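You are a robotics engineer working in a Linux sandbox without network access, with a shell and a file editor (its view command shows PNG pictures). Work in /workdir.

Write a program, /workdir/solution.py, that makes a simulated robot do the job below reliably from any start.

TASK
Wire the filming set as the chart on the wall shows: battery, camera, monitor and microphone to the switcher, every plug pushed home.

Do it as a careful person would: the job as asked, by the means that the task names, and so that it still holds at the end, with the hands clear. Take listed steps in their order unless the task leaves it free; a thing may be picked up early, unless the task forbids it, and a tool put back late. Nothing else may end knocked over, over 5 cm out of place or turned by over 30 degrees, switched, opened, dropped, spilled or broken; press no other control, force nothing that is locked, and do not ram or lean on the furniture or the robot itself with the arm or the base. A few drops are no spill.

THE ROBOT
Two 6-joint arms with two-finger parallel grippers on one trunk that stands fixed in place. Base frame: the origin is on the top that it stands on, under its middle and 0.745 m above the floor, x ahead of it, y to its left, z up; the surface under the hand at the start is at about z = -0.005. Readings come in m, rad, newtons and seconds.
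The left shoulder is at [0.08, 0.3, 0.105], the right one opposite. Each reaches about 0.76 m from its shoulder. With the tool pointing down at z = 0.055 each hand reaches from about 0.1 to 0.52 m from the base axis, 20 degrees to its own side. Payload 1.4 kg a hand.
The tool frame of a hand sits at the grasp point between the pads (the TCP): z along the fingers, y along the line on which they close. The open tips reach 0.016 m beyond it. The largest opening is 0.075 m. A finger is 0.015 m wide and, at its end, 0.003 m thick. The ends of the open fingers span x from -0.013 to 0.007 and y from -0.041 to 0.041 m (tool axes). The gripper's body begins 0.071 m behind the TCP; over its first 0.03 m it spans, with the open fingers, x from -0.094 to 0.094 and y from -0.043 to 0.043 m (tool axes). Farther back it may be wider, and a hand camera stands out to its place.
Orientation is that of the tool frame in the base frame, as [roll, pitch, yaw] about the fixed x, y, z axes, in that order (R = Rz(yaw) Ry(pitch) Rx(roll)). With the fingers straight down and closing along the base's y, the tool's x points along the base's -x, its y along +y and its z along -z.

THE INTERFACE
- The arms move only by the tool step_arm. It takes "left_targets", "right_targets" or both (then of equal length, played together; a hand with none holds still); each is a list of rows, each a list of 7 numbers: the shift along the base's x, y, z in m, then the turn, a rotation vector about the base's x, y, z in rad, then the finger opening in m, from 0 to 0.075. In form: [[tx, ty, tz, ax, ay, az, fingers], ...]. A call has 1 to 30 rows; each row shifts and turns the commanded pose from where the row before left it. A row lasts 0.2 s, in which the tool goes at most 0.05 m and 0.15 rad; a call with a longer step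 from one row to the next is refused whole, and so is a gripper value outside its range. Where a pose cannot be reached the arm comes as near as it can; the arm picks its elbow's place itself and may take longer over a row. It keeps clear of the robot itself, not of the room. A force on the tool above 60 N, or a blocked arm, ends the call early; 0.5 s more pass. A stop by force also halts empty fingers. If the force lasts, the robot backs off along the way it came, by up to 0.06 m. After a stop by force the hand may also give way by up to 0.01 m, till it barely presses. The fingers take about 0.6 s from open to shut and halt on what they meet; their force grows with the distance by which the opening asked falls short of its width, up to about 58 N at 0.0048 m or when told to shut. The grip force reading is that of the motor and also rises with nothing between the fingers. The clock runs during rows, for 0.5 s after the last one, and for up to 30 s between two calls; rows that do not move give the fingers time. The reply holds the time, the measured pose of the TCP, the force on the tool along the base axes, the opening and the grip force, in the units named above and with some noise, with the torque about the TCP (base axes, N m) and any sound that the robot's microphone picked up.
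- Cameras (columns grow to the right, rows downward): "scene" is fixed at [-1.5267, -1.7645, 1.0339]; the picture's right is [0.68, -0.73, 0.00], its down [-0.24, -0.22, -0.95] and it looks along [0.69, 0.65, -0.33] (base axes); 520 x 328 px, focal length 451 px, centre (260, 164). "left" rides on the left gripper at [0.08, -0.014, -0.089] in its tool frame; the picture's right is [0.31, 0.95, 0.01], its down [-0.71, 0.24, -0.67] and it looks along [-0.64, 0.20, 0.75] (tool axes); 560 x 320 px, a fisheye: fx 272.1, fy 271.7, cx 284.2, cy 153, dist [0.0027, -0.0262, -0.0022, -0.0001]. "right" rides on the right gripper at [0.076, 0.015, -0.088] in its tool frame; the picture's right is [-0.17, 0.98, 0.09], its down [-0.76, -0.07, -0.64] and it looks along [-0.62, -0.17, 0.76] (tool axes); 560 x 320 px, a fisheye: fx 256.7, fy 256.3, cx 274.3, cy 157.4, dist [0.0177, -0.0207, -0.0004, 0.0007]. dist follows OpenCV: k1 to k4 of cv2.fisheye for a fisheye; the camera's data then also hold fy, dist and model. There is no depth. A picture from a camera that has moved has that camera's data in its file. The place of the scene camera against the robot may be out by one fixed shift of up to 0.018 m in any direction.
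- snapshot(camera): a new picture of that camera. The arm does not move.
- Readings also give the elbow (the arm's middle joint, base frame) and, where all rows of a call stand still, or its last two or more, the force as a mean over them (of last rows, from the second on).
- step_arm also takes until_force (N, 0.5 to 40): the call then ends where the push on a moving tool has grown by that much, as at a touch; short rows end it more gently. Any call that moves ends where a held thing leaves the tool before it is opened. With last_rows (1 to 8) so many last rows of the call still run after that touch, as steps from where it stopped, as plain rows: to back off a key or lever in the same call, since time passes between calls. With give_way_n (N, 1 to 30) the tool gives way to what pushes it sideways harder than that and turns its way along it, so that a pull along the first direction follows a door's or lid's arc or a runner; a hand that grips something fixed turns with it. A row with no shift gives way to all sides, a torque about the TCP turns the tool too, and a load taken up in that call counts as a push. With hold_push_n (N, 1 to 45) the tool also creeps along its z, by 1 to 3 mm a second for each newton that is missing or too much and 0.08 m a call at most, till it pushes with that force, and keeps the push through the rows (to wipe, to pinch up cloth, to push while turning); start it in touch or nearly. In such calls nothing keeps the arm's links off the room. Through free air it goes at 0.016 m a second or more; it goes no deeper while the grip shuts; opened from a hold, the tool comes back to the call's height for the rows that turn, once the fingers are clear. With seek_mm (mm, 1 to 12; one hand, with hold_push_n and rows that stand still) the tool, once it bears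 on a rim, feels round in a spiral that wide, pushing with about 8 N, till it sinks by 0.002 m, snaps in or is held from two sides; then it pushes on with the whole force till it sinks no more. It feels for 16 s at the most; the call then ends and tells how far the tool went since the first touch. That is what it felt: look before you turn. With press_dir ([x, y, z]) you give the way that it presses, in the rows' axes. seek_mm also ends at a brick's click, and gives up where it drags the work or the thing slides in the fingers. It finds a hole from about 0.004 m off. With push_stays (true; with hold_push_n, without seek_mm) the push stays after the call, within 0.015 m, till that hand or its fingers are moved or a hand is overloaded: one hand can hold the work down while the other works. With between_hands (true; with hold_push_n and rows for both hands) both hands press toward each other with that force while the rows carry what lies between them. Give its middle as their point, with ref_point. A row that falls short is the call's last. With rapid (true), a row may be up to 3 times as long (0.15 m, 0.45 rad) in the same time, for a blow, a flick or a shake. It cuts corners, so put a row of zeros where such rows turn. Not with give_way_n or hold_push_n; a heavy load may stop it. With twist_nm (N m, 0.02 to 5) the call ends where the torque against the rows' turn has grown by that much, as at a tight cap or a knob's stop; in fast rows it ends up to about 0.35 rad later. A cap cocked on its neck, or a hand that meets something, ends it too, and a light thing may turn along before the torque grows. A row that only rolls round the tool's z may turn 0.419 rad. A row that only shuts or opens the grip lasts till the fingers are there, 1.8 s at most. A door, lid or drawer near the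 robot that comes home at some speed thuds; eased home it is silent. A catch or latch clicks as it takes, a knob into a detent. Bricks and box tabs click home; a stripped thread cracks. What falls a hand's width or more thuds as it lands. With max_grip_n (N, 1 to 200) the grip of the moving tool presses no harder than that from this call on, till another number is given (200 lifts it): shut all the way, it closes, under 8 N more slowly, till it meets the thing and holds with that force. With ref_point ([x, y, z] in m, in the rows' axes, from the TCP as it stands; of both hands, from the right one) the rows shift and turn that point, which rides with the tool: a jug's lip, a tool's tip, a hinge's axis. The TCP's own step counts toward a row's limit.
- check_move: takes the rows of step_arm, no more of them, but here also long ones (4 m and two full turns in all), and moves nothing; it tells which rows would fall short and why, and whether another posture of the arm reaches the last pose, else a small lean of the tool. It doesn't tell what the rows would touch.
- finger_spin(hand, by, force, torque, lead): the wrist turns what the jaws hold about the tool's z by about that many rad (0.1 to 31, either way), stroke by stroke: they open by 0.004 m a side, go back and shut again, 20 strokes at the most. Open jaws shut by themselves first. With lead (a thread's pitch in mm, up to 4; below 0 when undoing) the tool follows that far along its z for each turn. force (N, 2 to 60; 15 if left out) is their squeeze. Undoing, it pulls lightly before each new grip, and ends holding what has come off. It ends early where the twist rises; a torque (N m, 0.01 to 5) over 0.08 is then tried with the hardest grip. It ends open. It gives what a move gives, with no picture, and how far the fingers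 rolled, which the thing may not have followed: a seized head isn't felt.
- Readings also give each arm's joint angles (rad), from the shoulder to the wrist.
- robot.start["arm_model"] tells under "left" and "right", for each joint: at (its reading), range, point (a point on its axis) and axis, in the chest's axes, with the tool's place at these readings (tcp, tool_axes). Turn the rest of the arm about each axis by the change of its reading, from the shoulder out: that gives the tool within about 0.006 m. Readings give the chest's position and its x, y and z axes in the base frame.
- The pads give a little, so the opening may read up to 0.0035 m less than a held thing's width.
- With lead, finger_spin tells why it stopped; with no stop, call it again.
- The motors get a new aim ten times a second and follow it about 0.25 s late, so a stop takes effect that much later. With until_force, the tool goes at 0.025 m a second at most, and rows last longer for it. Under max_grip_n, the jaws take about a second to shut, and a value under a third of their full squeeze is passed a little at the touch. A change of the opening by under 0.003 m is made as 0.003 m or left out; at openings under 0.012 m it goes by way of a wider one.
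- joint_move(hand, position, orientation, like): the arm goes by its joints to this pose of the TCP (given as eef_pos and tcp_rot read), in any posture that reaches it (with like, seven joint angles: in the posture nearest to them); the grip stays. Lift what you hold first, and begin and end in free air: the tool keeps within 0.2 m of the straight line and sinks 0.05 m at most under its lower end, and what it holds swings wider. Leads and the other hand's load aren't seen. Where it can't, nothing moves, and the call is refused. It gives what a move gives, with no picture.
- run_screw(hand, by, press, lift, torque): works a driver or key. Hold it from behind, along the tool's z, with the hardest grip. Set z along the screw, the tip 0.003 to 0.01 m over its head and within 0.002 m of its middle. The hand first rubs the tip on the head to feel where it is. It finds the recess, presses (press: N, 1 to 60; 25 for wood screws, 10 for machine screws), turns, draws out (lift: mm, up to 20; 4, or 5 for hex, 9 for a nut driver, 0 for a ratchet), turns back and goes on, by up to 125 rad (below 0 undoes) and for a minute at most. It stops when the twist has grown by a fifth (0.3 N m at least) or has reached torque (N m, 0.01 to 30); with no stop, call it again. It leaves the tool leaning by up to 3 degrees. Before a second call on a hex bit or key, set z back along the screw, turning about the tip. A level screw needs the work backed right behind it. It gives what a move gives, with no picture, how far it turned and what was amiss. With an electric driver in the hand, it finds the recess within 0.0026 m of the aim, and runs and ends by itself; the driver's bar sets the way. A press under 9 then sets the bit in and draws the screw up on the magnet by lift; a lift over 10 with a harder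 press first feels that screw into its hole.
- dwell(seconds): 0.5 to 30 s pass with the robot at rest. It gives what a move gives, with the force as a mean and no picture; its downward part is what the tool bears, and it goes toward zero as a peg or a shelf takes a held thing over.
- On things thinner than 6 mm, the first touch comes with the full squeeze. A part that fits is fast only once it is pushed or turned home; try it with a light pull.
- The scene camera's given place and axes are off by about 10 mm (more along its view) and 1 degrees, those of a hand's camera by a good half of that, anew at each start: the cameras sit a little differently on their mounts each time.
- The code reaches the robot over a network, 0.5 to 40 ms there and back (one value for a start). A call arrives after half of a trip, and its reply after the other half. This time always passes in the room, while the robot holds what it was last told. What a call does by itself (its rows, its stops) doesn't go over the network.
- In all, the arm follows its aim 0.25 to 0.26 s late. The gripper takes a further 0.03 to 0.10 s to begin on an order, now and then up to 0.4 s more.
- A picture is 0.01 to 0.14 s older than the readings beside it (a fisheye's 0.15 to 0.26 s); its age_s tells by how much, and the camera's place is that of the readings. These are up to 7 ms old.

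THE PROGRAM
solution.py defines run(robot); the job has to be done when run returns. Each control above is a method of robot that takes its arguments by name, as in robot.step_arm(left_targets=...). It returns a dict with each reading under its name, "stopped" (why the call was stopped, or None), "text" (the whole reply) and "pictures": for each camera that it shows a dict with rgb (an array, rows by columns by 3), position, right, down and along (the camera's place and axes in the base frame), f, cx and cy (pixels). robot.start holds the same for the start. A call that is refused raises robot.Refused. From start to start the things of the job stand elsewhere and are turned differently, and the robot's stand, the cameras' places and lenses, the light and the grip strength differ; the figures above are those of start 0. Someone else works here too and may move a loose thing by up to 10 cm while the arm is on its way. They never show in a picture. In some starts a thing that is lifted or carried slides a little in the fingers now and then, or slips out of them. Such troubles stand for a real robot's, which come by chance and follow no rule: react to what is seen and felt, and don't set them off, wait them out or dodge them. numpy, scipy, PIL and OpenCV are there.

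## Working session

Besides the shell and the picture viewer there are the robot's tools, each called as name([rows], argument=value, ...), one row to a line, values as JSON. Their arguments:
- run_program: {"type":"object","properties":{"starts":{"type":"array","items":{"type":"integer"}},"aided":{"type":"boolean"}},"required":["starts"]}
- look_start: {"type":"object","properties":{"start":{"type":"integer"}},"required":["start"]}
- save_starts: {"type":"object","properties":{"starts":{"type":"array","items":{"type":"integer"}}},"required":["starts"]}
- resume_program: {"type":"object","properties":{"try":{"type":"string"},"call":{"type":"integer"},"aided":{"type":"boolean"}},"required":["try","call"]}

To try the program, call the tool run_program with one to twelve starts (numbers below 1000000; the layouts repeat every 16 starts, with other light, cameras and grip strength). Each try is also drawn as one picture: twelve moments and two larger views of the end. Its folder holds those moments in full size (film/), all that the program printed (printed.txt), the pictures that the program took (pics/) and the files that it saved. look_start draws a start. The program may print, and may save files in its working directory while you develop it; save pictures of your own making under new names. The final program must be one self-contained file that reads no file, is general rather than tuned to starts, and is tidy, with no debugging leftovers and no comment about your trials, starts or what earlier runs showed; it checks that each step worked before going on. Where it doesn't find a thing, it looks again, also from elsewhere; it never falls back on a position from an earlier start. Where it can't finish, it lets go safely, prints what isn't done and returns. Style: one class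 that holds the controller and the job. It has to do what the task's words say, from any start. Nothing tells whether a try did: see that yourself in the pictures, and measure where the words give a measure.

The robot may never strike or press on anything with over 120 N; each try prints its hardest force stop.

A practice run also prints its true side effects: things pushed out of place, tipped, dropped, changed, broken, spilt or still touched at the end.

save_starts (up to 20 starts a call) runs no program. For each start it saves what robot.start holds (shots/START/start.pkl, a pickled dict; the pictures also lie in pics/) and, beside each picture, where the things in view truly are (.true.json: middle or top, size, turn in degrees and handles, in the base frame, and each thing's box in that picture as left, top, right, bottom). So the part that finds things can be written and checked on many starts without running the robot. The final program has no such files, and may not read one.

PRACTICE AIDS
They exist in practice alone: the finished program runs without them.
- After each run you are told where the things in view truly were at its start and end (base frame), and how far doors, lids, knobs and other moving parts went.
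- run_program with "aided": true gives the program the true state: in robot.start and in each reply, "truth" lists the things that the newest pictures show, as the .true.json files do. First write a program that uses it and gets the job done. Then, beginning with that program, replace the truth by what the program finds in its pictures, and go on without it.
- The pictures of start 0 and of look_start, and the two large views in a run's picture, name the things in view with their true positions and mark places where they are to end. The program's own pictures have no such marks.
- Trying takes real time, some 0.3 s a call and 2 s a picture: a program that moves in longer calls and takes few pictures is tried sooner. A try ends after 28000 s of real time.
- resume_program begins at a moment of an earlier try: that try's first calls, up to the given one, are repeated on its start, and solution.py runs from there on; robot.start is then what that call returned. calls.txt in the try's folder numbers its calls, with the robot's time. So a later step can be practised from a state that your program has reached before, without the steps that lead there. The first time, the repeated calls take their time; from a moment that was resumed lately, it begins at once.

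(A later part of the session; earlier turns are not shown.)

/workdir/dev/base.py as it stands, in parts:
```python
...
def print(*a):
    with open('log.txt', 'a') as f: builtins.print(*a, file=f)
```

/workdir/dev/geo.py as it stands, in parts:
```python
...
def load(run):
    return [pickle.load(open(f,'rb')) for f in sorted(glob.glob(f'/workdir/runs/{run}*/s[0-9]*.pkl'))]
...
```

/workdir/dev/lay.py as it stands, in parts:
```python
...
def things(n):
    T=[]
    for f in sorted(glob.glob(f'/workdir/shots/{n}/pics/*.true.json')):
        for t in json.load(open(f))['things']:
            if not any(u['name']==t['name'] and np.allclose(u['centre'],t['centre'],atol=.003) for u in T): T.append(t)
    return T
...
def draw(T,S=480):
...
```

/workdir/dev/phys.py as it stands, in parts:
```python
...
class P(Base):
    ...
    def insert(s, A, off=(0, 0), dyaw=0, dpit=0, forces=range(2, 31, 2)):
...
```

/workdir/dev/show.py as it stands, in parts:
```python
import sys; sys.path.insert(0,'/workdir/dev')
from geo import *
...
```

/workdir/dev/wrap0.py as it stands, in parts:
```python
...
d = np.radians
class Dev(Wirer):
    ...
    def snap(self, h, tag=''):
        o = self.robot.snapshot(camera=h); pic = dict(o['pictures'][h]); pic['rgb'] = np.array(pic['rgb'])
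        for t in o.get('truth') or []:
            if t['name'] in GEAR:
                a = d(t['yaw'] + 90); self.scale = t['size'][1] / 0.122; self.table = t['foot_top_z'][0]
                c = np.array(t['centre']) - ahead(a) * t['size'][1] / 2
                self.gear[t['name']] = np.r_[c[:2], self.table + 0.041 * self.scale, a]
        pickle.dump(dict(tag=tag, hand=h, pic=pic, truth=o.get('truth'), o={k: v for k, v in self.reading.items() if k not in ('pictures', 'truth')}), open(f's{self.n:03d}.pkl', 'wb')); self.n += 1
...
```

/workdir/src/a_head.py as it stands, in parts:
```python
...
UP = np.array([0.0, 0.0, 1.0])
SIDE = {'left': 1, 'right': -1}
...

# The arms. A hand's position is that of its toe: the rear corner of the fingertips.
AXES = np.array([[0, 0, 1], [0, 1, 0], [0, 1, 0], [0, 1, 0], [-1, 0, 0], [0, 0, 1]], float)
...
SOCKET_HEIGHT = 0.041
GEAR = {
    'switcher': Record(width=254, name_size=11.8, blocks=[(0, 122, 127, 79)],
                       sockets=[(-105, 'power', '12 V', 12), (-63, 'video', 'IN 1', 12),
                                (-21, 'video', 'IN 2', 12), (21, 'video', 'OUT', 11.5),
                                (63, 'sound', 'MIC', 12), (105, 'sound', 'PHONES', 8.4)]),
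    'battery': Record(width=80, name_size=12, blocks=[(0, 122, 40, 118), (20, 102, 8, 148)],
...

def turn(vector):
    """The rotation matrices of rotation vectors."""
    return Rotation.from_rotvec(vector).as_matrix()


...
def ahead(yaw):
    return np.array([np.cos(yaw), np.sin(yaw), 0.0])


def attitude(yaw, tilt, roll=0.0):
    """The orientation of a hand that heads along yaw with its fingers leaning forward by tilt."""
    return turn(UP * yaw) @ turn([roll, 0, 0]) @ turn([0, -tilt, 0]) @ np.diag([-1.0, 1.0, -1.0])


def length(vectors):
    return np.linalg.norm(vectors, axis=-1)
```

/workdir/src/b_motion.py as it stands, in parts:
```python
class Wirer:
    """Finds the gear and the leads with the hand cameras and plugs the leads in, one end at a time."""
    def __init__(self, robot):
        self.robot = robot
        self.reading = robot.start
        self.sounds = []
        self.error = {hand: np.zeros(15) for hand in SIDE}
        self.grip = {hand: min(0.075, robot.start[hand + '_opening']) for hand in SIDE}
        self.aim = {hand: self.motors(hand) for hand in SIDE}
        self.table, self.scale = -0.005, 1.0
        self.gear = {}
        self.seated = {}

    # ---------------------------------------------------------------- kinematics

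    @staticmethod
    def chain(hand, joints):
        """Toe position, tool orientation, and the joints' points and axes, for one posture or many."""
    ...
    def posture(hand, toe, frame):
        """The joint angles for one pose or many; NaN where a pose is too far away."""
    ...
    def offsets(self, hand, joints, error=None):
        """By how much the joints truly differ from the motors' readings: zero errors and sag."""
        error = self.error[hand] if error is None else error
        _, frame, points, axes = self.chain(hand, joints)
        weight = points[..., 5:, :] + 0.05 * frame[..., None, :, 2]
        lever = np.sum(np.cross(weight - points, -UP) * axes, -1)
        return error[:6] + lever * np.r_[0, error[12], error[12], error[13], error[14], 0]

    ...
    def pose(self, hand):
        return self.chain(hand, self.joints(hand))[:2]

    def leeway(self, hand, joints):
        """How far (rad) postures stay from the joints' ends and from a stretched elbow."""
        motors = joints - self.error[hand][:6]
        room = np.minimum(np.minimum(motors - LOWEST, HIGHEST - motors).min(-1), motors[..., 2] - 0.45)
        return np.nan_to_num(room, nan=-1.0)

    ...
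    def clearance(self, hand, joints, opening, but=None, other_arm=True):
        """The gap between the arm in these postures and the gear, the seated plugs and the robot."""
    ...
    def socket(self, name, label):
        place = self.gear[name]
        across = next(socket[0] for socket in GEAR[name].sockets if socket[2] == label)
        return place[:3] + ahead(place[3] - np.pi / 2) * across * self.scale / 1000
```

View /workdir/view/a.png

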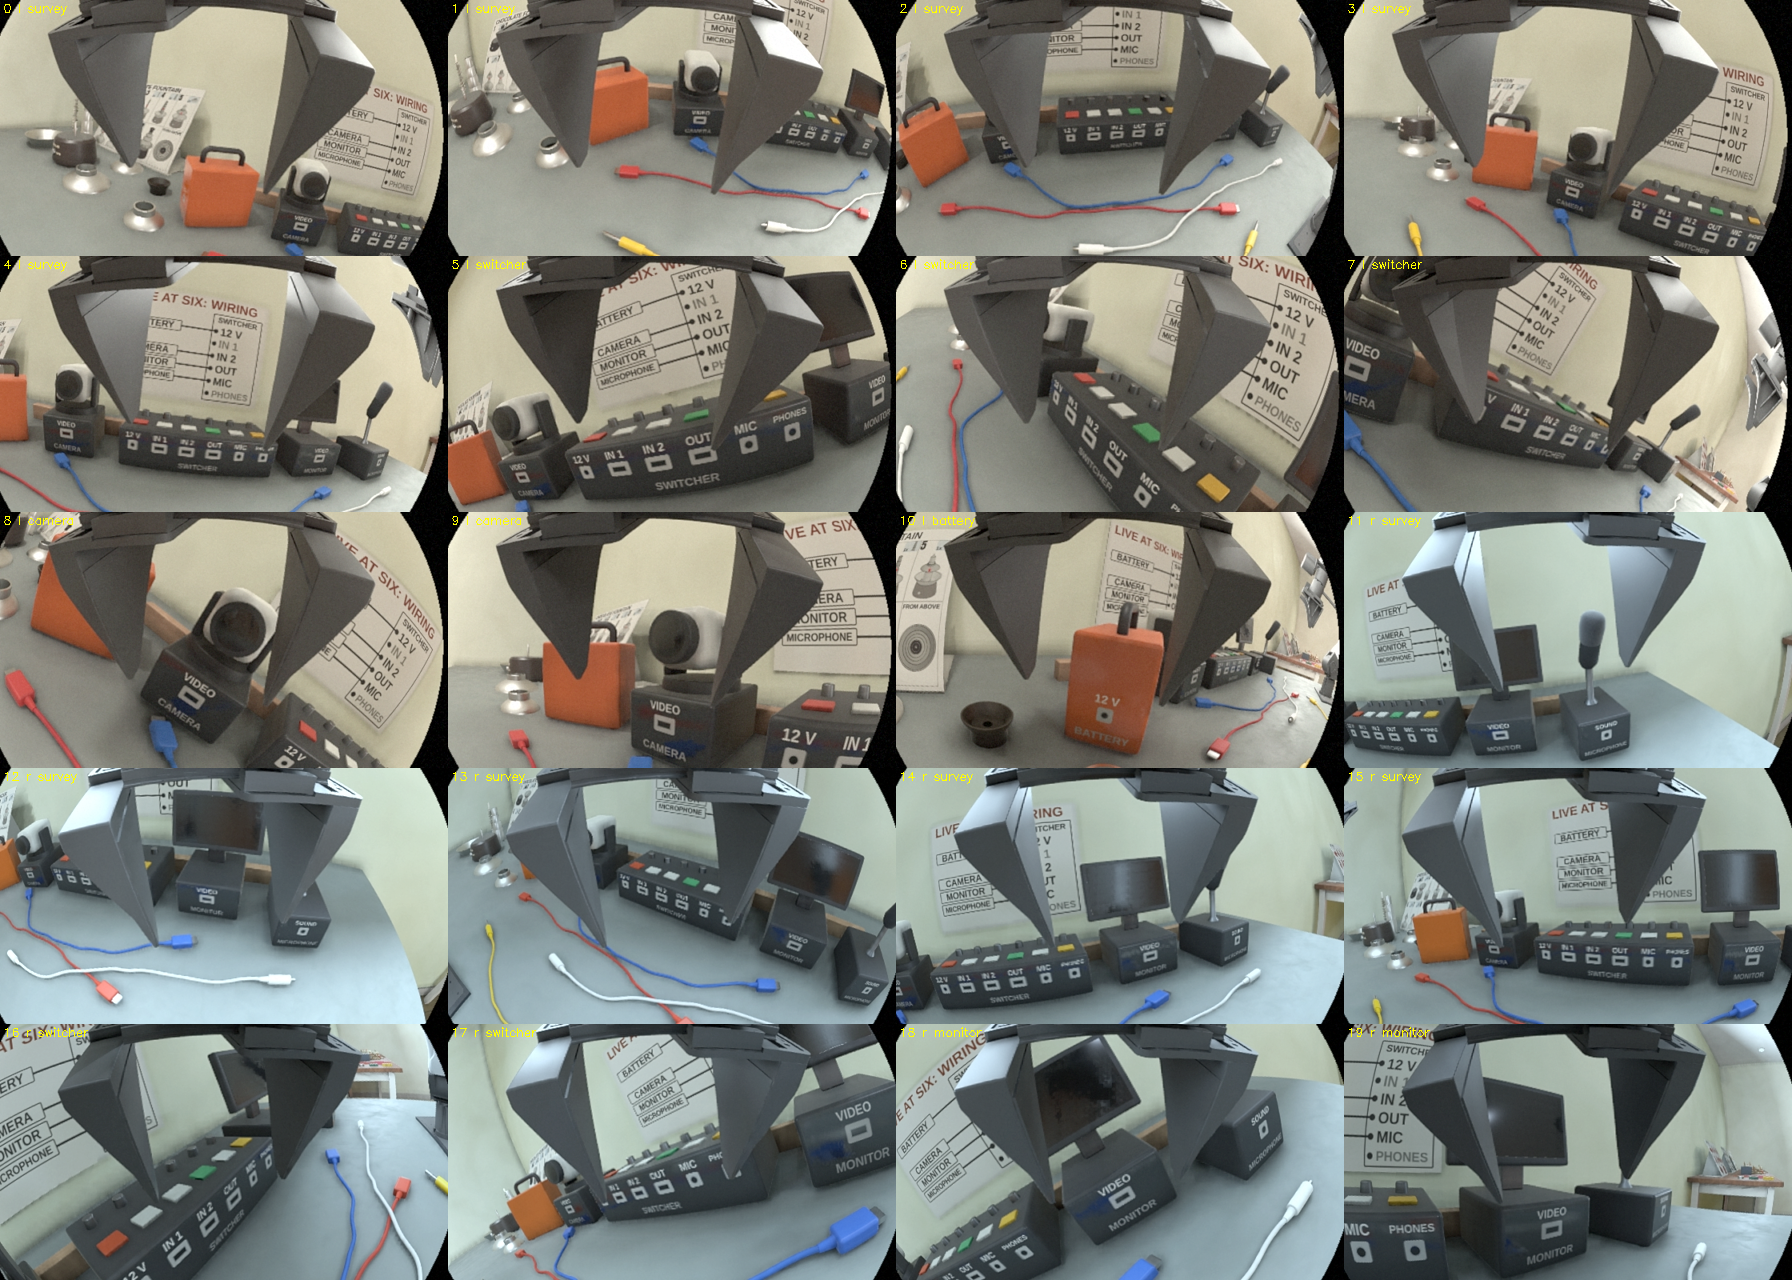

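```bash
cd /workdir; cat > dev/feas.py <<'E'
import sys,glob; sys.path.insert(0,'/workdir'); sys.path.insert(0,'/workdir/dev')
exec(open('/workdir/src/a_head.py').read()+open('/workdir/src/b_motion.py').read())
import pickle
from lay import things
np.set_printoptions(precision=3,suppress=True,linewidth=200); d=np.radians
def layout(n):
    T=things(n)
    for f in sorted(glob.glob(f'/workdir/runs/016_start{n}/s0*.pkl')+glob.glob(f'/workdir/runs/00[34]_start{n}/s0*.pkl')):
        for t in pickle.load(open(f,'rb'))['truth'] or []:
            if not any(u['name']==t['name'] and (np.allclose(u['centre'],t['centre'],atol=.03) or 'plug' not in t['name']) for u in T): T.append(t)
    return T
def world(n):
    class Rb: start=pickle.load(open(f'/workdir/shots/{n}/start.pkl','rb'))
    w=Wirer(Rb); w.T=layout(n)
    for t in w.T:
        if t['name'] in GEAR:
            a = d(t['yaw'] + 90); w.scale = t['size'][1] / 0.122; w.table = t['foot_top_z'][0]
            c = np.array(t['centre']) - ahead(a) * t['size'][1] / 2
            w.gear[t['name']] = np.r_[c[:2], w.table + 0.041 * w.scale, a]
    if 'switcher' not in w.gear:
        a,b=w.gear['camera'],w.gear['monitor']; w.gear['switcher']=np.r_[a[:3]*.53+b[:3]*.47,np.arctan2(b[0]-a[0],a[1]-b[1])]
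    return w
if __name__=='__main__':
  pickle.dump({n:layout(n) for n in range(16)},open('/workdir/dev/layouts.pkl','wb'))
  for n in range(16):
    w=world(n); print(n,'k %.2f'%w.scale,'sw',w.gear['switcher'][:2],round(np.degrees(w.gear['switcher'][3])),end=' | ')
    for name,lab,to,h,tilt in (('battery','12 V','12 V','left',37),('camera','VIDEO','IN 2','left',44),('monitor','VIDEO','OUT','right',32),('microphone','SOUND','MIC','right',32)):
        if name not in w.gear: print(name,'?',end=' | '); continue
        o=[];E=[]
        for nm,lb in((name,lab),('switcher',to)):
            S=w.socket(nm,lb);a=w.gear[nm][3];R=attitude(a,d(tilt)); E.append(S-ahead(a)*.03)
            q=w.posture(h,S-UP*.005-ahead(a)*np.array([.07,.04,.02,0])[:,None],R)
            o+=[w.leeway(h,q).min(),w.clearance(h,np.nan_to_num(q),.02,but=nm,other_arm=False)[:3].min()*1e3]
        print(name[:3],'%4d° lw %.2f/%.2f cl %3d/%3d L %.2f'%(np.degrees(w.gear[name][3]),o[0],o[2],o[1],o[3],length(E[0]-E[1])),end=' | ')
    print()
E
python3 dev/feas.py; python3 - <<'E'
import sys,pickle; sys.path.insert(0,'/workdir/dev')
from lay import *
L=pickle.load(open('/workdir/dev/layouts.pkl','rb')); ims=[]
for n in (0,1,4,5,7,9,13,14,15):
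    im=draw(L[n],400); cv2.putText(im,str(n),(5,20),0,.7,(0,255,255),2); ims.append(im)
cv2.imwrite('/workdir/view/a.png',np.vstack([np.hstack(ims[i:i+3]) for i in (0,3,6)]))
print({t['name'] for n in L for t in L[n]})
E
```

```text
0 k 1.03 sw [ 0.429 -0.005] -11 | bat   27° lw 0.83/0.89 cl  26/ 17 L 0.19 | cam   -6° lw 0.62/0.96 cl  52/ 94 L 0.18 | mon  -11° lw 0.65/0.75 cl  60/ 77 L 0.20 | mic  -25° lw 0.45/0.83 cl  17/ 38 L 0.28 | 
1 k 1.01 sw [ 0.388 -0.087] -4 | bat    5° lw 0.43/1.01 cl  30/ 32 L 0.27 | cam   21° lw 0.80/0.89 cl  42/110 L 0.16 | mon   -3° lw 0.54/0.90 cl  48/ 82 L 0.20 | mic   -3° lw 0.67/0.78 cl  28/ 47 L 0.29 | 
2 k 0.98 sw [0.404 0.003] 3 | bat  -16° lw 0.63/0.85 cl  84/ 29 L 0.28 | cam    7° lw 0.53/0.89 cl  54/101 L 0.18 | mon    0° lw 0.71/0.90 cl  72/ 88 L 0.20 | mic   -7° lw 0.53/0.97 cl  38/ 53 L 0.31 | 
3 k 1.00 sw [0.423 0.042] 4 | bat  -13° lw 0.59/0.77 cl  59/ 23 L 0.28 | cam    3° lw 0.46/0.94 cl  51/ 95 L 0.18 | mon    4° lw 0.81/0.83 cl  69/ 80 L 0.20 | mic    8° lw 0.67/0.92 cl  80/ 45 L 0.34 | 
4 k 0.99 sw [ 0.417 -0.031] -10 | bat  -57° lw 0.43/0.93 cl 155/ 36 L 0.35 | cam    0° lw 0.63/1.03 cl  66/115 L 0.19 | mon  -10° lw 0.61/0.82 cl  67/ 79 L 0.20 | mic   -5° lw 0.46/0.89 cl  -2/ 45 L 0.31 | 
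5 k 1.02 sw [0.435 0.145] 7 | bat   88° lw 0.56/0.61 cl -46/ 16 L 0.17 | cam    0° lw 0.38/0.68 cl  50/102 L 0.20 | mon    7° lw 1.01/0.11 cl  66/ 81 L 0.20 | mic  -21° lw 0.97/0.54 cl  31/ 45 L 0.27 | 
6 k 1.04 sw [0.432 0.073] -6 | bat   16° lw 0.78/0.73 cl   9/ 17 L 0.20 | cam   -6° lw 0.50/0.76 cl  64/102 L 0.19 | mon  -13° lw 0.89/0.62 cl  69/ 96 L 0.21 | mic   -3° lw 0.60/0.75 cl  42/ 61 L 0.34 | 
7 k 0.99 sw [ 0.434 -0.046] 3 | bat    5° lw 0.42/1.01 cl  21/ 21 L 0.24 | cam   -3° lw 0.56/0.89 cl  25/103 L 0.20 | mon    3° lw 0.77/0.97 cl  68/ 81 L 0.20 | mic   46° lw 0.38/0.98 cl 140/ 46 L 0.40 | 
8 k 1.03 sw [0.41  0.044] 4 | bat   38° lw 0.52/0.74 cl  27/ 57 L 0.24 | cam   42° lw 0.78/0.92 cl  38/125 L 0.18 | mon    4° lw 0.78/0.83 cl  56/ 75 L 0.20 | mic  -57° lw 0.62/0.92 cl  13/ 40 L 0.23 | 
9 k 1.06 sw [ 0.387 -0.073] -15 | bat   25° lw 0.84/0.95 cl  21/ 11 L 0.21 | cam  -10° lw 0.59/1.02 cl  66/ 99 L 0.19 | mon  -14° lw 0.47/0.80 cl  33/ 75 L 0.20 | mic  -67° lw 0.53/0.85 cl  30/ 40 L 0.22 | 
10 k 1.00 sw [0.401 0.002] -3 | bat   19° lw 0.52/0.81 cl  73/ 24 L 0.24 | cam   -7° lw 0.47/0.95 cl  59/ 98 L 0.18 | mon   -4° lw 0.64/0.84 cl  75/ 89 L 0.21 | mic  -40° lw 0.64/0.91 cl  27/ 52 L 0.29 | 
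11 k 1.00 sw [ 0.409 -0.035] -6 | bat   -6° lw 0.68/0.92 cl  71/ 28 L 0.25 | cam    0° lw 0.63/0.96 cl  47/ 97 L 0.17 | mon   -9° lw 0.61/0.88 cl  66/ 83 L 0.20 | mic    5° lw 0.55/0.94 cl  52/ 49 L 0.33 | 
12 k 0.98 sw [0.444 0.038] 9 | bat    0° lw 0.38/0.88 cl   4/ 19 L 0.28 | cam    3° lw 0.37/0.90 cl  47/102 L 0.20 | mon   10° lw 0.94/0.85 cl  69/ 78 L 0.20 | mic  -17° lw 0.93/0.93 cl  30/ 43 L 0.28 | 
13 k 1.06 sw [ 0.404 -0.033] -8 | bat  -40° lw 0.84/0.88 cl 120/ 29 L 0.30 | cam   -9° lw 0.59/0.99 cl  50/101 L 0.18 | mon   -7° lw 0.54/0.85 cl  50/ 89 L 0.22 | mic  -68° lw 0.72/0.91 cl  -2/ 50 L 0.27 | 
14 k 1.02 sw [0.382 0.046] 12 | bat   11° lw 0.41/0.74 cl   5/ 65 L 0.24 | cam   14° lw 0.44/0.82 cl  48/116 L 0.20 | mon   10° lw 0.91/0.90 cl  56/100 L 0.20 | mic   42° lw 0.72/0.97 cl 104/ 73 L 0.38 | 
15 k 1.02 sw [0.435 0.024] -1 | bat   69° lw 0.28/0.83 cl  40/ 24 L 0.14 | cam   -4° lw 0.48/0.97 cl -14/107 L 0.20 | mon   -1° lw 0.79/0.81 cl  64/ 78 L 0.20 | mic  -14° lw 0.70/0.90 cl  49/ 43 L 0.32 | 
{'red lead', 'yellow plug', 'white lead', 'large fountain tier', 'yellow lead', 'medium fountain tier', 'switcher', 'battery', 'camera', 'blue lead', 'red plug', 'monitor', 'small fountain tier', 'white plug', 'fountain crown', 'microphone', 'blue plug'}
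```

View /workdir/view/a.png

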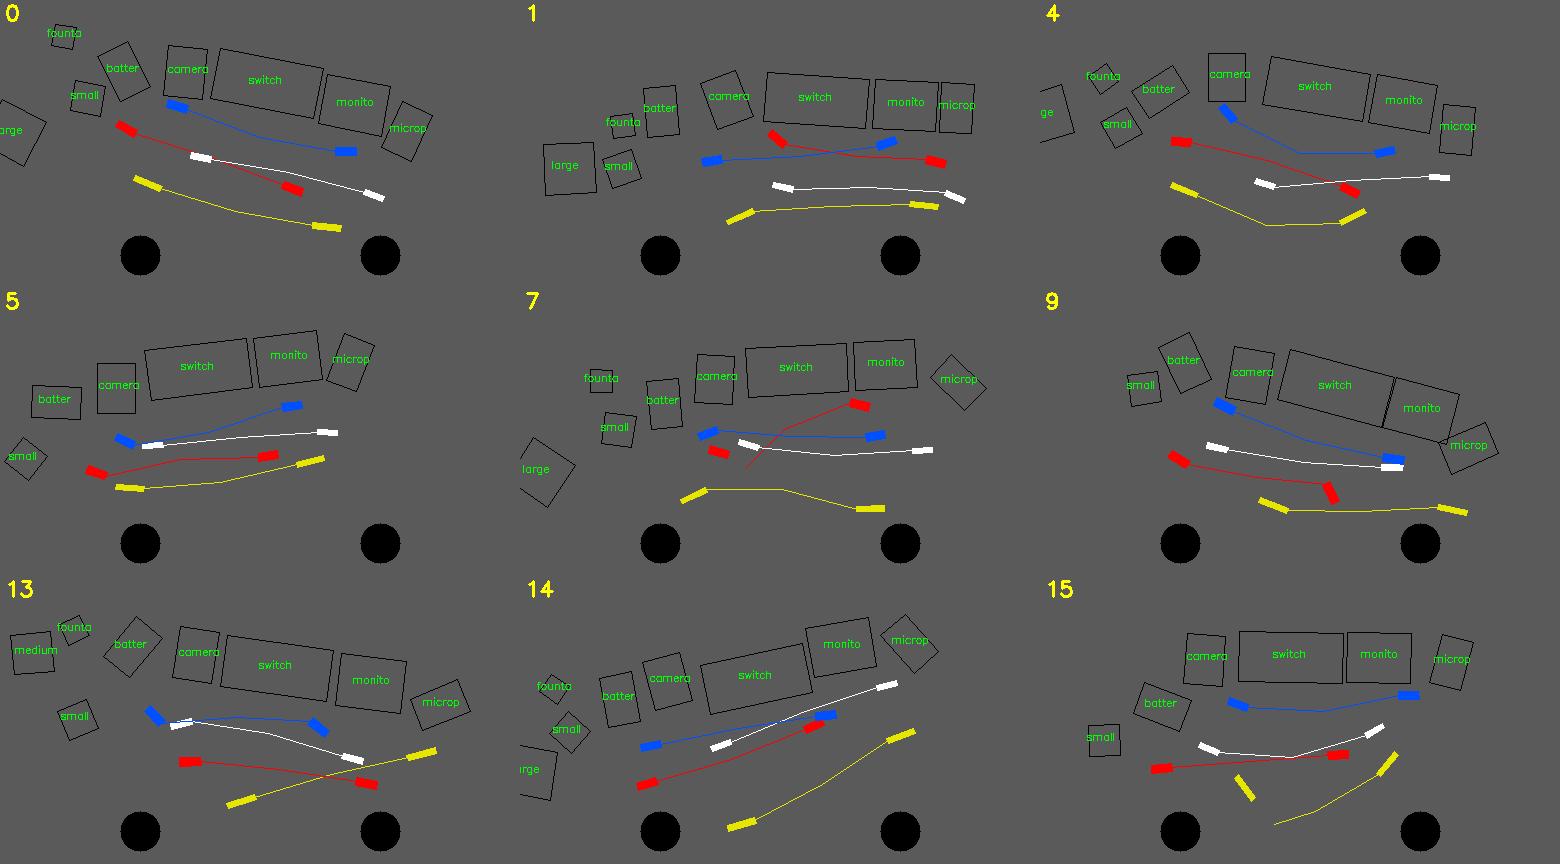

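```bash
cd /workdir && python3 - <<'E'
s=open('src/a_head.py').read()
s=s.replace('''

def turn(vector):''','''LETTER_WIDTH = dict.fromkeys('ABCDHNRU', 0.722) | dict.fromkeys('EPSVY', 0.667) | {
    'I': 0.278, 'M': 0.833, 'O': 0.778, 'T': 0.611, 'W': 0.944, '1': 0.556, '2': 0.556, ' ': 0.278}
DOTS = 8  # per mm, in the drawings of the faces


def turn(vector):''',1)
open('src/a_head.py','w').write(s)
s=open('src/b_motion.py').read()
s=s.replace('''        self.seated = {}
''','''        self.seated = {}
        self.mounts = {hand: self.mount(hand) for hand in SIDE}
        self.drawings = {name: self.draw_face(name) for name in GEAR}
''')
open('src/b_motion.py','w').write(s)
E
cat > src/c_faces.py <<'E'
    # ---------------------------------------------------------------- cameras

    @staticmethod
    def camera_axes(picture):
        return Rotation.from_matrix(np.stack([picture['right'], picture['down'], picture['along']], 1)).as_matrix()

    def mount(self, hand):
        """Where a camera is said to sit on its hand."""
        picture, (toe, frame) = self.robot.start['pictures'][hand], self.pose(hand)
        return (picture['position'] - toe) @ frame, frame.T @ self.camera_axes(picture)

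    def look(self, hand):
        picture = self.robot.snapshot(camera=hand)['pictures'][hand]
        offset, axes = self.mounts[hand]
        frame = self.camera_axes(picture) @ axes.T
        rgb = cv2.GaussianBlur(np.asarray(picture['rgb'], np.float32), (0, 0), 0.5)
        return Record(hand=hand, rgb=rgb, grey=rgb.min(2), opening=self.reading[hand + '_opening'],
                      motors=self.posture(hand, picture['position'] - frame @ offset, frame),
                      focal=np.array([picture['f'], picture['fy']]), centre=np.array([picture['cx'], picture['cy']]),
                      bend=np.r_[picture['dist'][::-1], 1], marks={})

    def eye(self, view, error=None):
        """The true place and axes of the camera that took a view."""
        error = self.error[view.hand] if error is None else error
        toe, frame, _, _ = self.chain(view.hand, view.motors + self.offsets(view.hand, view.motors, error))
        offset, axes = self.mounts[view.hand]
        return toe + frame @ (offset + error[9:12]), frame @ turn(error[6:9]) @ axes

    @staticmethod
    def project(view, eye, points):
        local = (points - eye[0]) @ eye[1]
        aside = np.hypot(local[..., 0], local[..., 1]) + 1e-12
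        angle = np.arctan2(aside, local[..., 2])
        return view.centre + view.focal * local[..., :2] * (angle * np.polyval(view.bend, angle ** 2) / aside)[..., None]

    @staticmethod
    def rays(view, eye, pixels):
        flat = (pixels - view.centre) / view.focal
        angle = radius = length(flat) + 1e-12
        for _ in range(8):
            angle = np.minimum(radius / np.polyval(view.bend, angle ** 2), 1.6)
        return np.concatenate([flat * (np.sin(angle) / radius)[..., None], np.cos(angle)[..., None]], -1) @ eye[1].T

    @staticmethod
    def sample(image, pixels):
        return cv2.remap(image, pixels.astype(np.float32), None, cv2.INTER_CUBIC)

    # ---------------------------------------------------------------- finding the gear by its printed faces

    @staticmethod
    def draw_text(sheet, text, x, y, size, ink):
        """Write text centred on (x, y), all in mm. Returns where each letter begins and ends."""
        x -= size * sum(LETTER_WIDTH[letter] for letter in text) / 2
        stroke, spans = 0.135 * size, []
        for letter in text:
            width = LETTER_WIDTH[letter] * size
            if letter != ' ':
                rows, columns = np.nonzero(cv2.putText(np.zeros((200, 200), np.uint8), letter, (20, 170), 0, 5, 255))
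                inner = width - stroke - size * (0.02 if letter in 'AVWYT' else 0.11)
                xs = x + width / 2 + (columns - (columns.min() + columns.max()) / 2) / max(np.ptp(columns), 1) * inner
                ys = y + (rows - (rows.min() + rows.max()) / 2) / np.ptp(rows) * (0.7 * size - stroke)
                for dot in zip(xs * DOTS, ys * DOTS):
                    cv2.circle(sheet, (int(dot[0]), int(dot[1])), int(stroke * DOTS / 2), ink, -1)
                spans.append((x, x + width))
            x += width
        return np.array(spans)

    def draw_face(self, name):
        """A drawing of a face, centred on its row of sockets, and its landmarks: x, y, half width, half height."""
        gear, middle = GEAR[name], GEAR[name].width // 2 + 20
        sheet, marks = np.zeros((100 * DOTS, 2 * middle * DOTS), np.float32), []
        x, y = np.meshgrid((np.arange(sheet.shape[1]) + 0.5) / DOTS - middle, (np.arange(100 * DOTS) + 0.5) / DOTS - 50)
        texts = [(name.upper(), 0, 25.3, gear.name_size, 0.55)]
        for across, kind, label, size in gear.sockets:
            half = 12 if kind == 'video' else 8
            hole = ((np.abs(x - across) < 7.3) & (np.abs(y) < 2.8) if kind == 'video'
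                    else np.hypot(x - across, y) < (3 if kind == 'power' else 3.5))
            sheet[(np.abs(x - across) < half) & (np.abs(y) < 8) & ~hole] = 0.8
            marks.append((across, 0, half + 2.5, 10.5))
            texts.append((label, across, -15.8, size, 1.0))
        for text, across, down, size, ink in texts:
            spans = self.draw_text(sheet, text, middle + across, 50 + down, size, ink) - middle
            marks += [((part[0, 0] + part[-1, 1]) / 2, down, (part[-1, 1] - part[0, 0]) / 2 + 0.5, 0.35 * size + 2)
                      for part in np.array_split(spans, len(spans) // 2)]
        return Record(sheet=cv2.resize(sheet, None, fx=2 / DOTS, fy=2 / DOTS, interpolation=cv2.INTER_AREA),
                      marks=np.array(marks), middle=middle)

    def on_face(self, place, x, y, scale=None):
        """Base points of a face's points, x to the right and y down (mm)."""
        x, y = np.asarray(x)[..., None], np.asarray(y)[..., None]
        return place[:3] + (scale or self.scale) / 1000 * (x * ahead(place[3] - np.pi / 2) - y * UP)

    def match_marks(self, view, eye, name, place, reach):
        """Find a face's landmarks within reach (mm) of where they should be: x, y, column, row, score."""
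        drawing, found, slack = self.drawings[name], [], int(2 * reach)
        x, y = np.meshgrid(np.arange(0.25 - drawing.middle, drawing.middle, 0.5), np.arange(-49.75, 50, 0.5))
        pixels = self.project(view, eye, self.on_face(place, x, y))
        image, mid = self.sample(view.grey, pixels), 2 * drawing.middle
        blur = np.minimum(6, 1 / length(pixels[[100, 101], [mid + 1, mid]] - pixels[100, mid]))
        model = cv2.GaussianBlur(drawing.sheet, (0, 0), sigmaX=blur[0], sigmaY=blur[1])
        for across, down, half_x, half_y in drawing.marks:
            x0, x1 = int(mid + 2 * (across - half_x)), int(mid + 2 * (across + half_x)) + 1
            y0, y1 = int(100 + 2 * (down - half_y)), int(100 + 2 * (down + half_y)) + 1
            score = cv2.matchTemplate(image[y0 - slack:y1 + slack, x0 - slack:x1 + slack], model[y0:y1, x0:x1],
                                      cv2.TM_CCOEFF_NORMED)
            _, best, _, (i, j) = cv2.minMaxLoc(score)
            if best > 0.75 and 0 < min(i, j) and max(i, j) < 2 * slack:
                di, dj = ((b - a) / (2 * (2 * best - a - b) + 1e-9)
                          for a, b in (score[j, [i - 1, i + 1]], score[[j - 1, j + 1], i]))
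                point = self.on_face(place, across + (i + di - slack) / 2, down + (j + dj - slack) / 2)
                found.append([across, down, *self.project(view, eye, point), best])
        return np.reshape(found, (-1, 5))

    def read_face(self, view, name, place):
        """The landmarks of a face that shows about where place puts it, and its place by them; or None."""
        eye = first = self.eye(view)
        to_face = place[:3] - eye[0]
        if (length(to_face) > 0.48 or to_face @ ahead(place[3]) < 0.4 * length(to_face)
                or to_face @ eye[1][:, 2] < 0.4 * length(to_face)):
            return None

        def moved(change):
            spin = turn(change[:3])
            return place[:3] - spin @ to_face + change[3:], spin @ first[1]

        def misses(change):
            return self.project(view, moved(change), self.on_face(place, *marks[:, :2].T)) - marks[:, 2:4]

        change = np.zeros(6)
        for reach in (5, 4, 2.5, 2):
            marks = self.match_marks(view, eye, name, place, reach)
            if len(marks) < 3:
                return None
            change = least_squares(lambda c: np.r_[misses(c).ravel() / 0.3, c / [0.04, 0.04, 0.2, 0.02, 0.02, 0.02]],
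                                   change, loss='soft_l1', x_scale=0.01, max_nfev=20).x
            eye = moved(change)
        marks = marks[length(misses(change)) < 1.2]
        if len(marks) < 4 or np.ptp(marks[:, 1]) < 10:
            return None
        return marks, place - np.r_[change[3:], change[2]]

    def search_faces(self, view, names):
        """Scan upright planes of all bearings and distances for faces. Returns the best guesses for each."""
        def detail(image):
            return cv2.GaussianBlur(image, (0, 0), 0.7) - cv2.GaussianBlur(image, (0, 0), 4)

        eye, models, guesses = self.eye(view), {}, {name: [] for name in names}
        for name in names:
            sheet, mid = cv2.GaussianBlur(self.drawings[name].sheet, (0, 0), 2), 2 * self.drawings[name].middle
            models[name] = detail(cv2.resize(sheet[1:199, mid - 99:mid + 99], (66, 66), interpolation=cv2.INTER_AREA))[18:55, 9:57]
        for yaw in np.radians(np.arange(-105, 106, 15)):
            for distance in 0.11 * 1.09 ** np.arange(16):
                half = min(1900 * distance, 1000 * np.sqrt(0.47 ** 2 - distance ** 2))
                plane = np.r_[(eye[0] + distance * ahead(yaw))[:2], self.table + SOCKET_HEIGHT, yaw]
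                xs, ys = np.arange(-half, half, 1.5), np.arange(-62, 73, 1.5)
                xs = xs[np.all(np.abs(self.project(view, eye, self.on_face(plane, xs, 0)) - view.centre) < [280, 190], 1)]
                if len(xs) < 50:
                    continue
                image = detail(self.sample(view.grey, self.project(view, eye, self.on_face(plane, *np.meshgrid(xs, ys)))))
                image /= np.sqrt(cv2.GaussianBlur(image ** 2, (0, 0), 8) + 25)
                for name in names:
                    _, score, _, (i, j) = cv2.minMaxLoc(cv2.matchTemplate(image, models[name], cv2.TM_CCOEFF_NORMED))
                    guesses[name].append([score, *self.on_face(plane, xs[i] + 35.25, ys[j] + 21.75), yaw])
        return {name: [np.array(guess[1:]) for guess in sorted(rows, reverse=True)[:4] if guess[0] > 0.45]
                for name, rows in guesses.items()}

E
cat > dev/off.py <<'E'
import sys,glob,pickle,time
exec(''.join(open(f).read() for f in sorted(glob.glob('/workdir/src/[a-y]_*.py'))))
np.set_printoptions(precision=2,suppress=True,linewidth=200); d=np.radians
def load(run):
    L=[pickle.load(open(f,'rb')) for f in sorted(glob.glob(f'/workdir/runs/{run}/s[0-9]*.pkl'))]; n=int(run.split('start')[1])
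    import os
    class Rb:
        start=pickle.load(open(f'/workdir/runs/{run}/start.pkl' if os.path.exists(f'/workdir/runs/{run}/start.pkl') else f'/workdir/shots/{n}/start.pkl','rb'))
        def snapshot(s,camera): return {'pictures':{camera:s.pic}}
    w=Wirer(Rb()); V=[]; w.true={}
    for r in L:
        w.robot.pic=r['pic']; w.reading=r['o']; v=w.look(r['hand']); v.rec=r; v.tag=r['tag']; V.append(v)
        for t in r['truth'] or []:
            if t['name'] in GEAR and t['name'] not in w.true:
                a=d(t['yaw']+90); k=max(t['size'])/{'switcher':.254,'battery':.148,'camera':.146,'monitor':.194,'microphone':.21}[t['name']]; w.tk=k if t['name']=='switcher' else getattr(w,'tk',k); w.tz=t['foot_top_z'][0]
                c=np.array(t['centre'])-ahead(a)*t['size'][1]/2; w.true[t['name']]=np.r_[c[:2],w.tz+.041*k,a]
    return w,V
E
cat > dev/t4.py <<'E'
from off import *
for run in sys.argv[1:]:
    w,V=load(run)
    for i,v in enumerate(V):
        if v.tag!='survey': continue
        t=time.time(); G=w.search_faces(v,list(GEAR)); t1=time.time()-t; o=''
        for n,gs in G.items():
            R=[r for r in (w.read_face(v,n,g) for g in gs) if r]
            if R:
                m,p=max(R,key=lambda r:r[0][:,4].sum()); e=p-w.true.get(n,p*0); o+=f" {n[:3]} {len(m)}/{len(w.drawings[n].marks)} {m[:,4].mean():.2f} e{length(e[:2])*1e3:.0f} {np.degrees(e[3]):.0f}° |"
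        print(run[-2:],i,'%.1f %.1f'%(t1,time.time()-t),o)
E
cd dev; python3 t4.py 016_start4 016_start5 016_start9
```

```text
t4 0 1.0 1.2  mon 5/6 0.92 e440 11° |
t4 1 1.2 1.2 
t4 2 1.1 1.1 
t4 3 1.1 1.2  swi 18/18 0.95 e21 -2° | mon 5/6 0.92 e435 11° |
t4 4 1.0 1.3  cam 6/6 0.94 e12 -1° | mon 6/6 0.94 e8 -4° |
t4 11 0.9 1.1  cam 5/6 0.88 e432 -11° | mon 6/6 0.95 e8 1° |
t4 12 1.1 1.4  swi 5/18 0.89 e50 0° | cam 4/6 0.89 e432 -4° | mon 6/6 0.92 e4 -0° | mic 8/8 0.93 e6 0° |
t4 13 1.0 1.2  swi 16/18 0.89 e5 -0° | cam 5/6 0.89 e434 -13° | mon 6/6 0.96 e2 -1° |
t4 14 1.0 1.1 
t4 15 0.9 1.1  mon 6/6 0.96 e6 -0° |
t5 0 1.1 1.1 
t5 1 1.1 1.2 
t5 2 1.1 1.1 
t5 3 1.1 1.1 
t5 4 1.1 1.7  swi 18/18 0.91 e10 1° | cam 5/6 0.86 e461 -0° | mon 6/6 0.92 e10 -2° | mic 6/8 0.93 e9 -2° |
t5 9 1.1 1.2 
t5 10 1.2 1.3  mic 8/8 0.92 e12 3° |
t5 11 1.2 1.3  mic 8/8 0.96 e19 2° |
t5 12 1.2 1.4  cam 5/6 0.90 e433 2° |
t5 13 1.2 1.5  swi 18/18 0.92 e12 2° | cam 4/6 0.93 e435 16° | mon 6/6 0.95 e13 -0° |
t9 0 0.9 1.2  bat 5/5 0.92 e9 -1° | cam 6/6 0.96 e18 -2° | mon 5/6 0.93 e441 8° | mic 4/8 0.87 e652 101° |
t9 1 1.2 1.9  swi 17/18 0.93 e16 -2° | bat 5/5 0.92 e4 -3° | cam 4/6 0.92 e9 -2° | mic 5/8 0.85 e649 97° |
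t9 2 1.1 1.5  swi 11/18 0.90 e12 -1° | bat 5/5 0.94 e17 -2° | mic 4/8 0.84 e655 92° |
t9 3 0.9 1.7  swi 14/18 0.94 e13 -2° | bat 5/5 0.90 e19 -3° | cam 6/6 0.94 e12 -1° | mon 5/6 0.91 e421 5° |
t9 4 0.9 1.6  swi 18/18 0.92 e9 -1° | bat 5/5 0.93 e15 -1° | cam 6/6 0.96 e11 -0° | mon 6/6 0.95 e8 -3° | mic 8/8 0.96 e16 -2° |
t9 10 1.0 1.0 
t9 11 1.0 1.5  swi 15/18 0.90 e18 1° | mon 6/6 0.94 e7 1° | mic 8/8 0.95 e7 1° |
t9 12 1.0 1.2  cam 4/6 0.93 e422 0° | mon 6/6 0.97 e10 0° | mic 6/8 0.97 e15 0° |
t9 13 1.0 1.3  swi 18/18 0.93 e8 2° | cam 5/6 0.87 e432 -7° | mon 6/6 0.94 e4 0° | mic 8/8 0.97 e10 0° |
t9 14 1.0 1.3  swi 18/18 0.93 e5 0° | cam 6/6 0.94 e13 1° | mon 5/6 0.92 e422 6° |
```

```bash
cd /workdir/dev; cat > t5.py <<'E'
from off import *
w,V=load('016_start5'); ims=[]
def detail(image): return cv2.GaussianBlur(image, (0, 0), 0.7) - cv2.GaussianBlur(image, (0, 0), 4)
for i,n in ((0,'camera'),(1,'camera'),(2,'switcher'),(3,'switcher'),(4,'switcher'),(11,'switcher'),(12,'monitor'),(9,'microphone')):
    v=V[i]; p=w.true[n]; xs,ys=np.arange(-100,100,1.5),np.arange(-62,73,1.5)
    I=w.sample(v.grey,w.project(v,w.eye(v),w.on_face(p,*np.meshgrid(xs,ys)))); J=detail(I); J/=np.sqrt(cv2.GaussianBlur(J**2,(0,0),8)+25)
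    sheet, mid = cv2.GaussianBlur(w.drawings[n].sheet, (0, 0), 2), 2 * w.drawings[n].middle
    M=detail(cv2.resize(sheet[1:199, mid - 99:mid + 99], (66, 66), interpolation=cv2.INTER_AREA))[18:55, 9:57]
    print(i,n,cv2.minMaxLoc(cv2.matchTemplate(J,M,cv2.TM_CCOEFF_NORMED))[1::2],length(p[:3]-w.eye(v)[0]),[(g-p)*[1e3,1e3,1e3,57] for g in w.search_faces(v,[n])[n]])
    K=J*0;K[:37,:48]=M/M.std(); ims.append(np.hstack([I*1.5,128+40*J,128+40*K]))
cv2.imwrite('../view/a.png',cv2.resize(np.hstack([np.vstack(ims[:4]),np.vstack(ims[4:])]),None,fx=2,fy=2))
E
python3 t5.py
```

```text
0 camera (0.8985150456428528, (47, 26)) 0.3710663492972441 [array([-208.77, -486.77,  -24.31,  -89.54]), array([-217.  , -492.7 ,  -19.81, -104.46]), array([-223.33, -525.26,    8.69, -104.46]), array([-283.31,   34.52,  -25.81,   59.69])]
1 camera (0.4965342581272125, (48, 28)) 0.37826759494966467 [array([-339.1 ,  128.06,  -19.81,   44.77]), array([-440.04,  228.6 ,    4.19,   59.69]), array([-475.68,  253.67,   -1.81,   74.61]), array([-487.55,  299.7 ,  -18.31,   59.69])]
2 switcher (0.8488826155662537, (22, 32)) 0.3988091023910424 [array([-287.58,  241.7 ,  -30.07,   22.88]), array([-294.  ,  227.19,  -10.57,   22.88]), array([-317.03,  351.13,  -30.07,   22.88]), array([-368.18,  349.24,   14.93,   37.8 ])]
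3 switcher (0.8652564883232117, (52, 27)) 0.36842905667683024 [array([-115.88, -454.32,   43.43, -111.42]), array([-162.73, -443.33,   43.43,  -96.5 ]), array([-179.41, -449.52,   34.43,  -66.65]), array([-192.05, -407.47,   -6.07, -111.42])]
4 switcher (0.8197807669639587, (51, 29)) 0.35699990973890483 [array([-465.18, -409.68,   37.43, -111.42]), array([-2.02, 31.76, -6.07,  7.96]), array([-18.29, -15.11,   4.43,   7.96]), array([-268.65, -209.35,  -22.57,  -36.81])]
11 switcher (0.7587225437164307, (38, 19)) 0.48843746783714304 [array([-593.41,   13.48,   43.43,   67.65]), array([-613.21,   23.55,   26.93,   82.57]), array([-418.63, -103.71,  -31.57,   52.73]), array([-527.87,  -22.81,  -19.57,   67.65])]
12 monitor (0.858113706111908, (36, 17)) 0.3796792373345475 [array([-234.66,  145.62,  -28.67,   -6.96]), array([-244.56,  138.81,  -19.67,   -6.96]), array([-263.92,  214.66,  -13.67,    7.96]), array([-323.4 ,  287.08,  -28.67,   22.88])]
9 microphone (0.7643705010414124, (49, 26)) 0.42146602682910994 [array([-243.33,    1.49,  -33.14,    5.97]), array([-268.27,  223.04,  -34.64,   50.74]), array([-288.9 ,  206.85,   -7.64,   35.81]), array([-391.84,  349.02,  -34.64,   65.66])][ WARN:0@7.197] global loadsave.cpp:1063 imwrite_ Unsupported depth image for selected encoder is fallbacked to CV_8U.
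```

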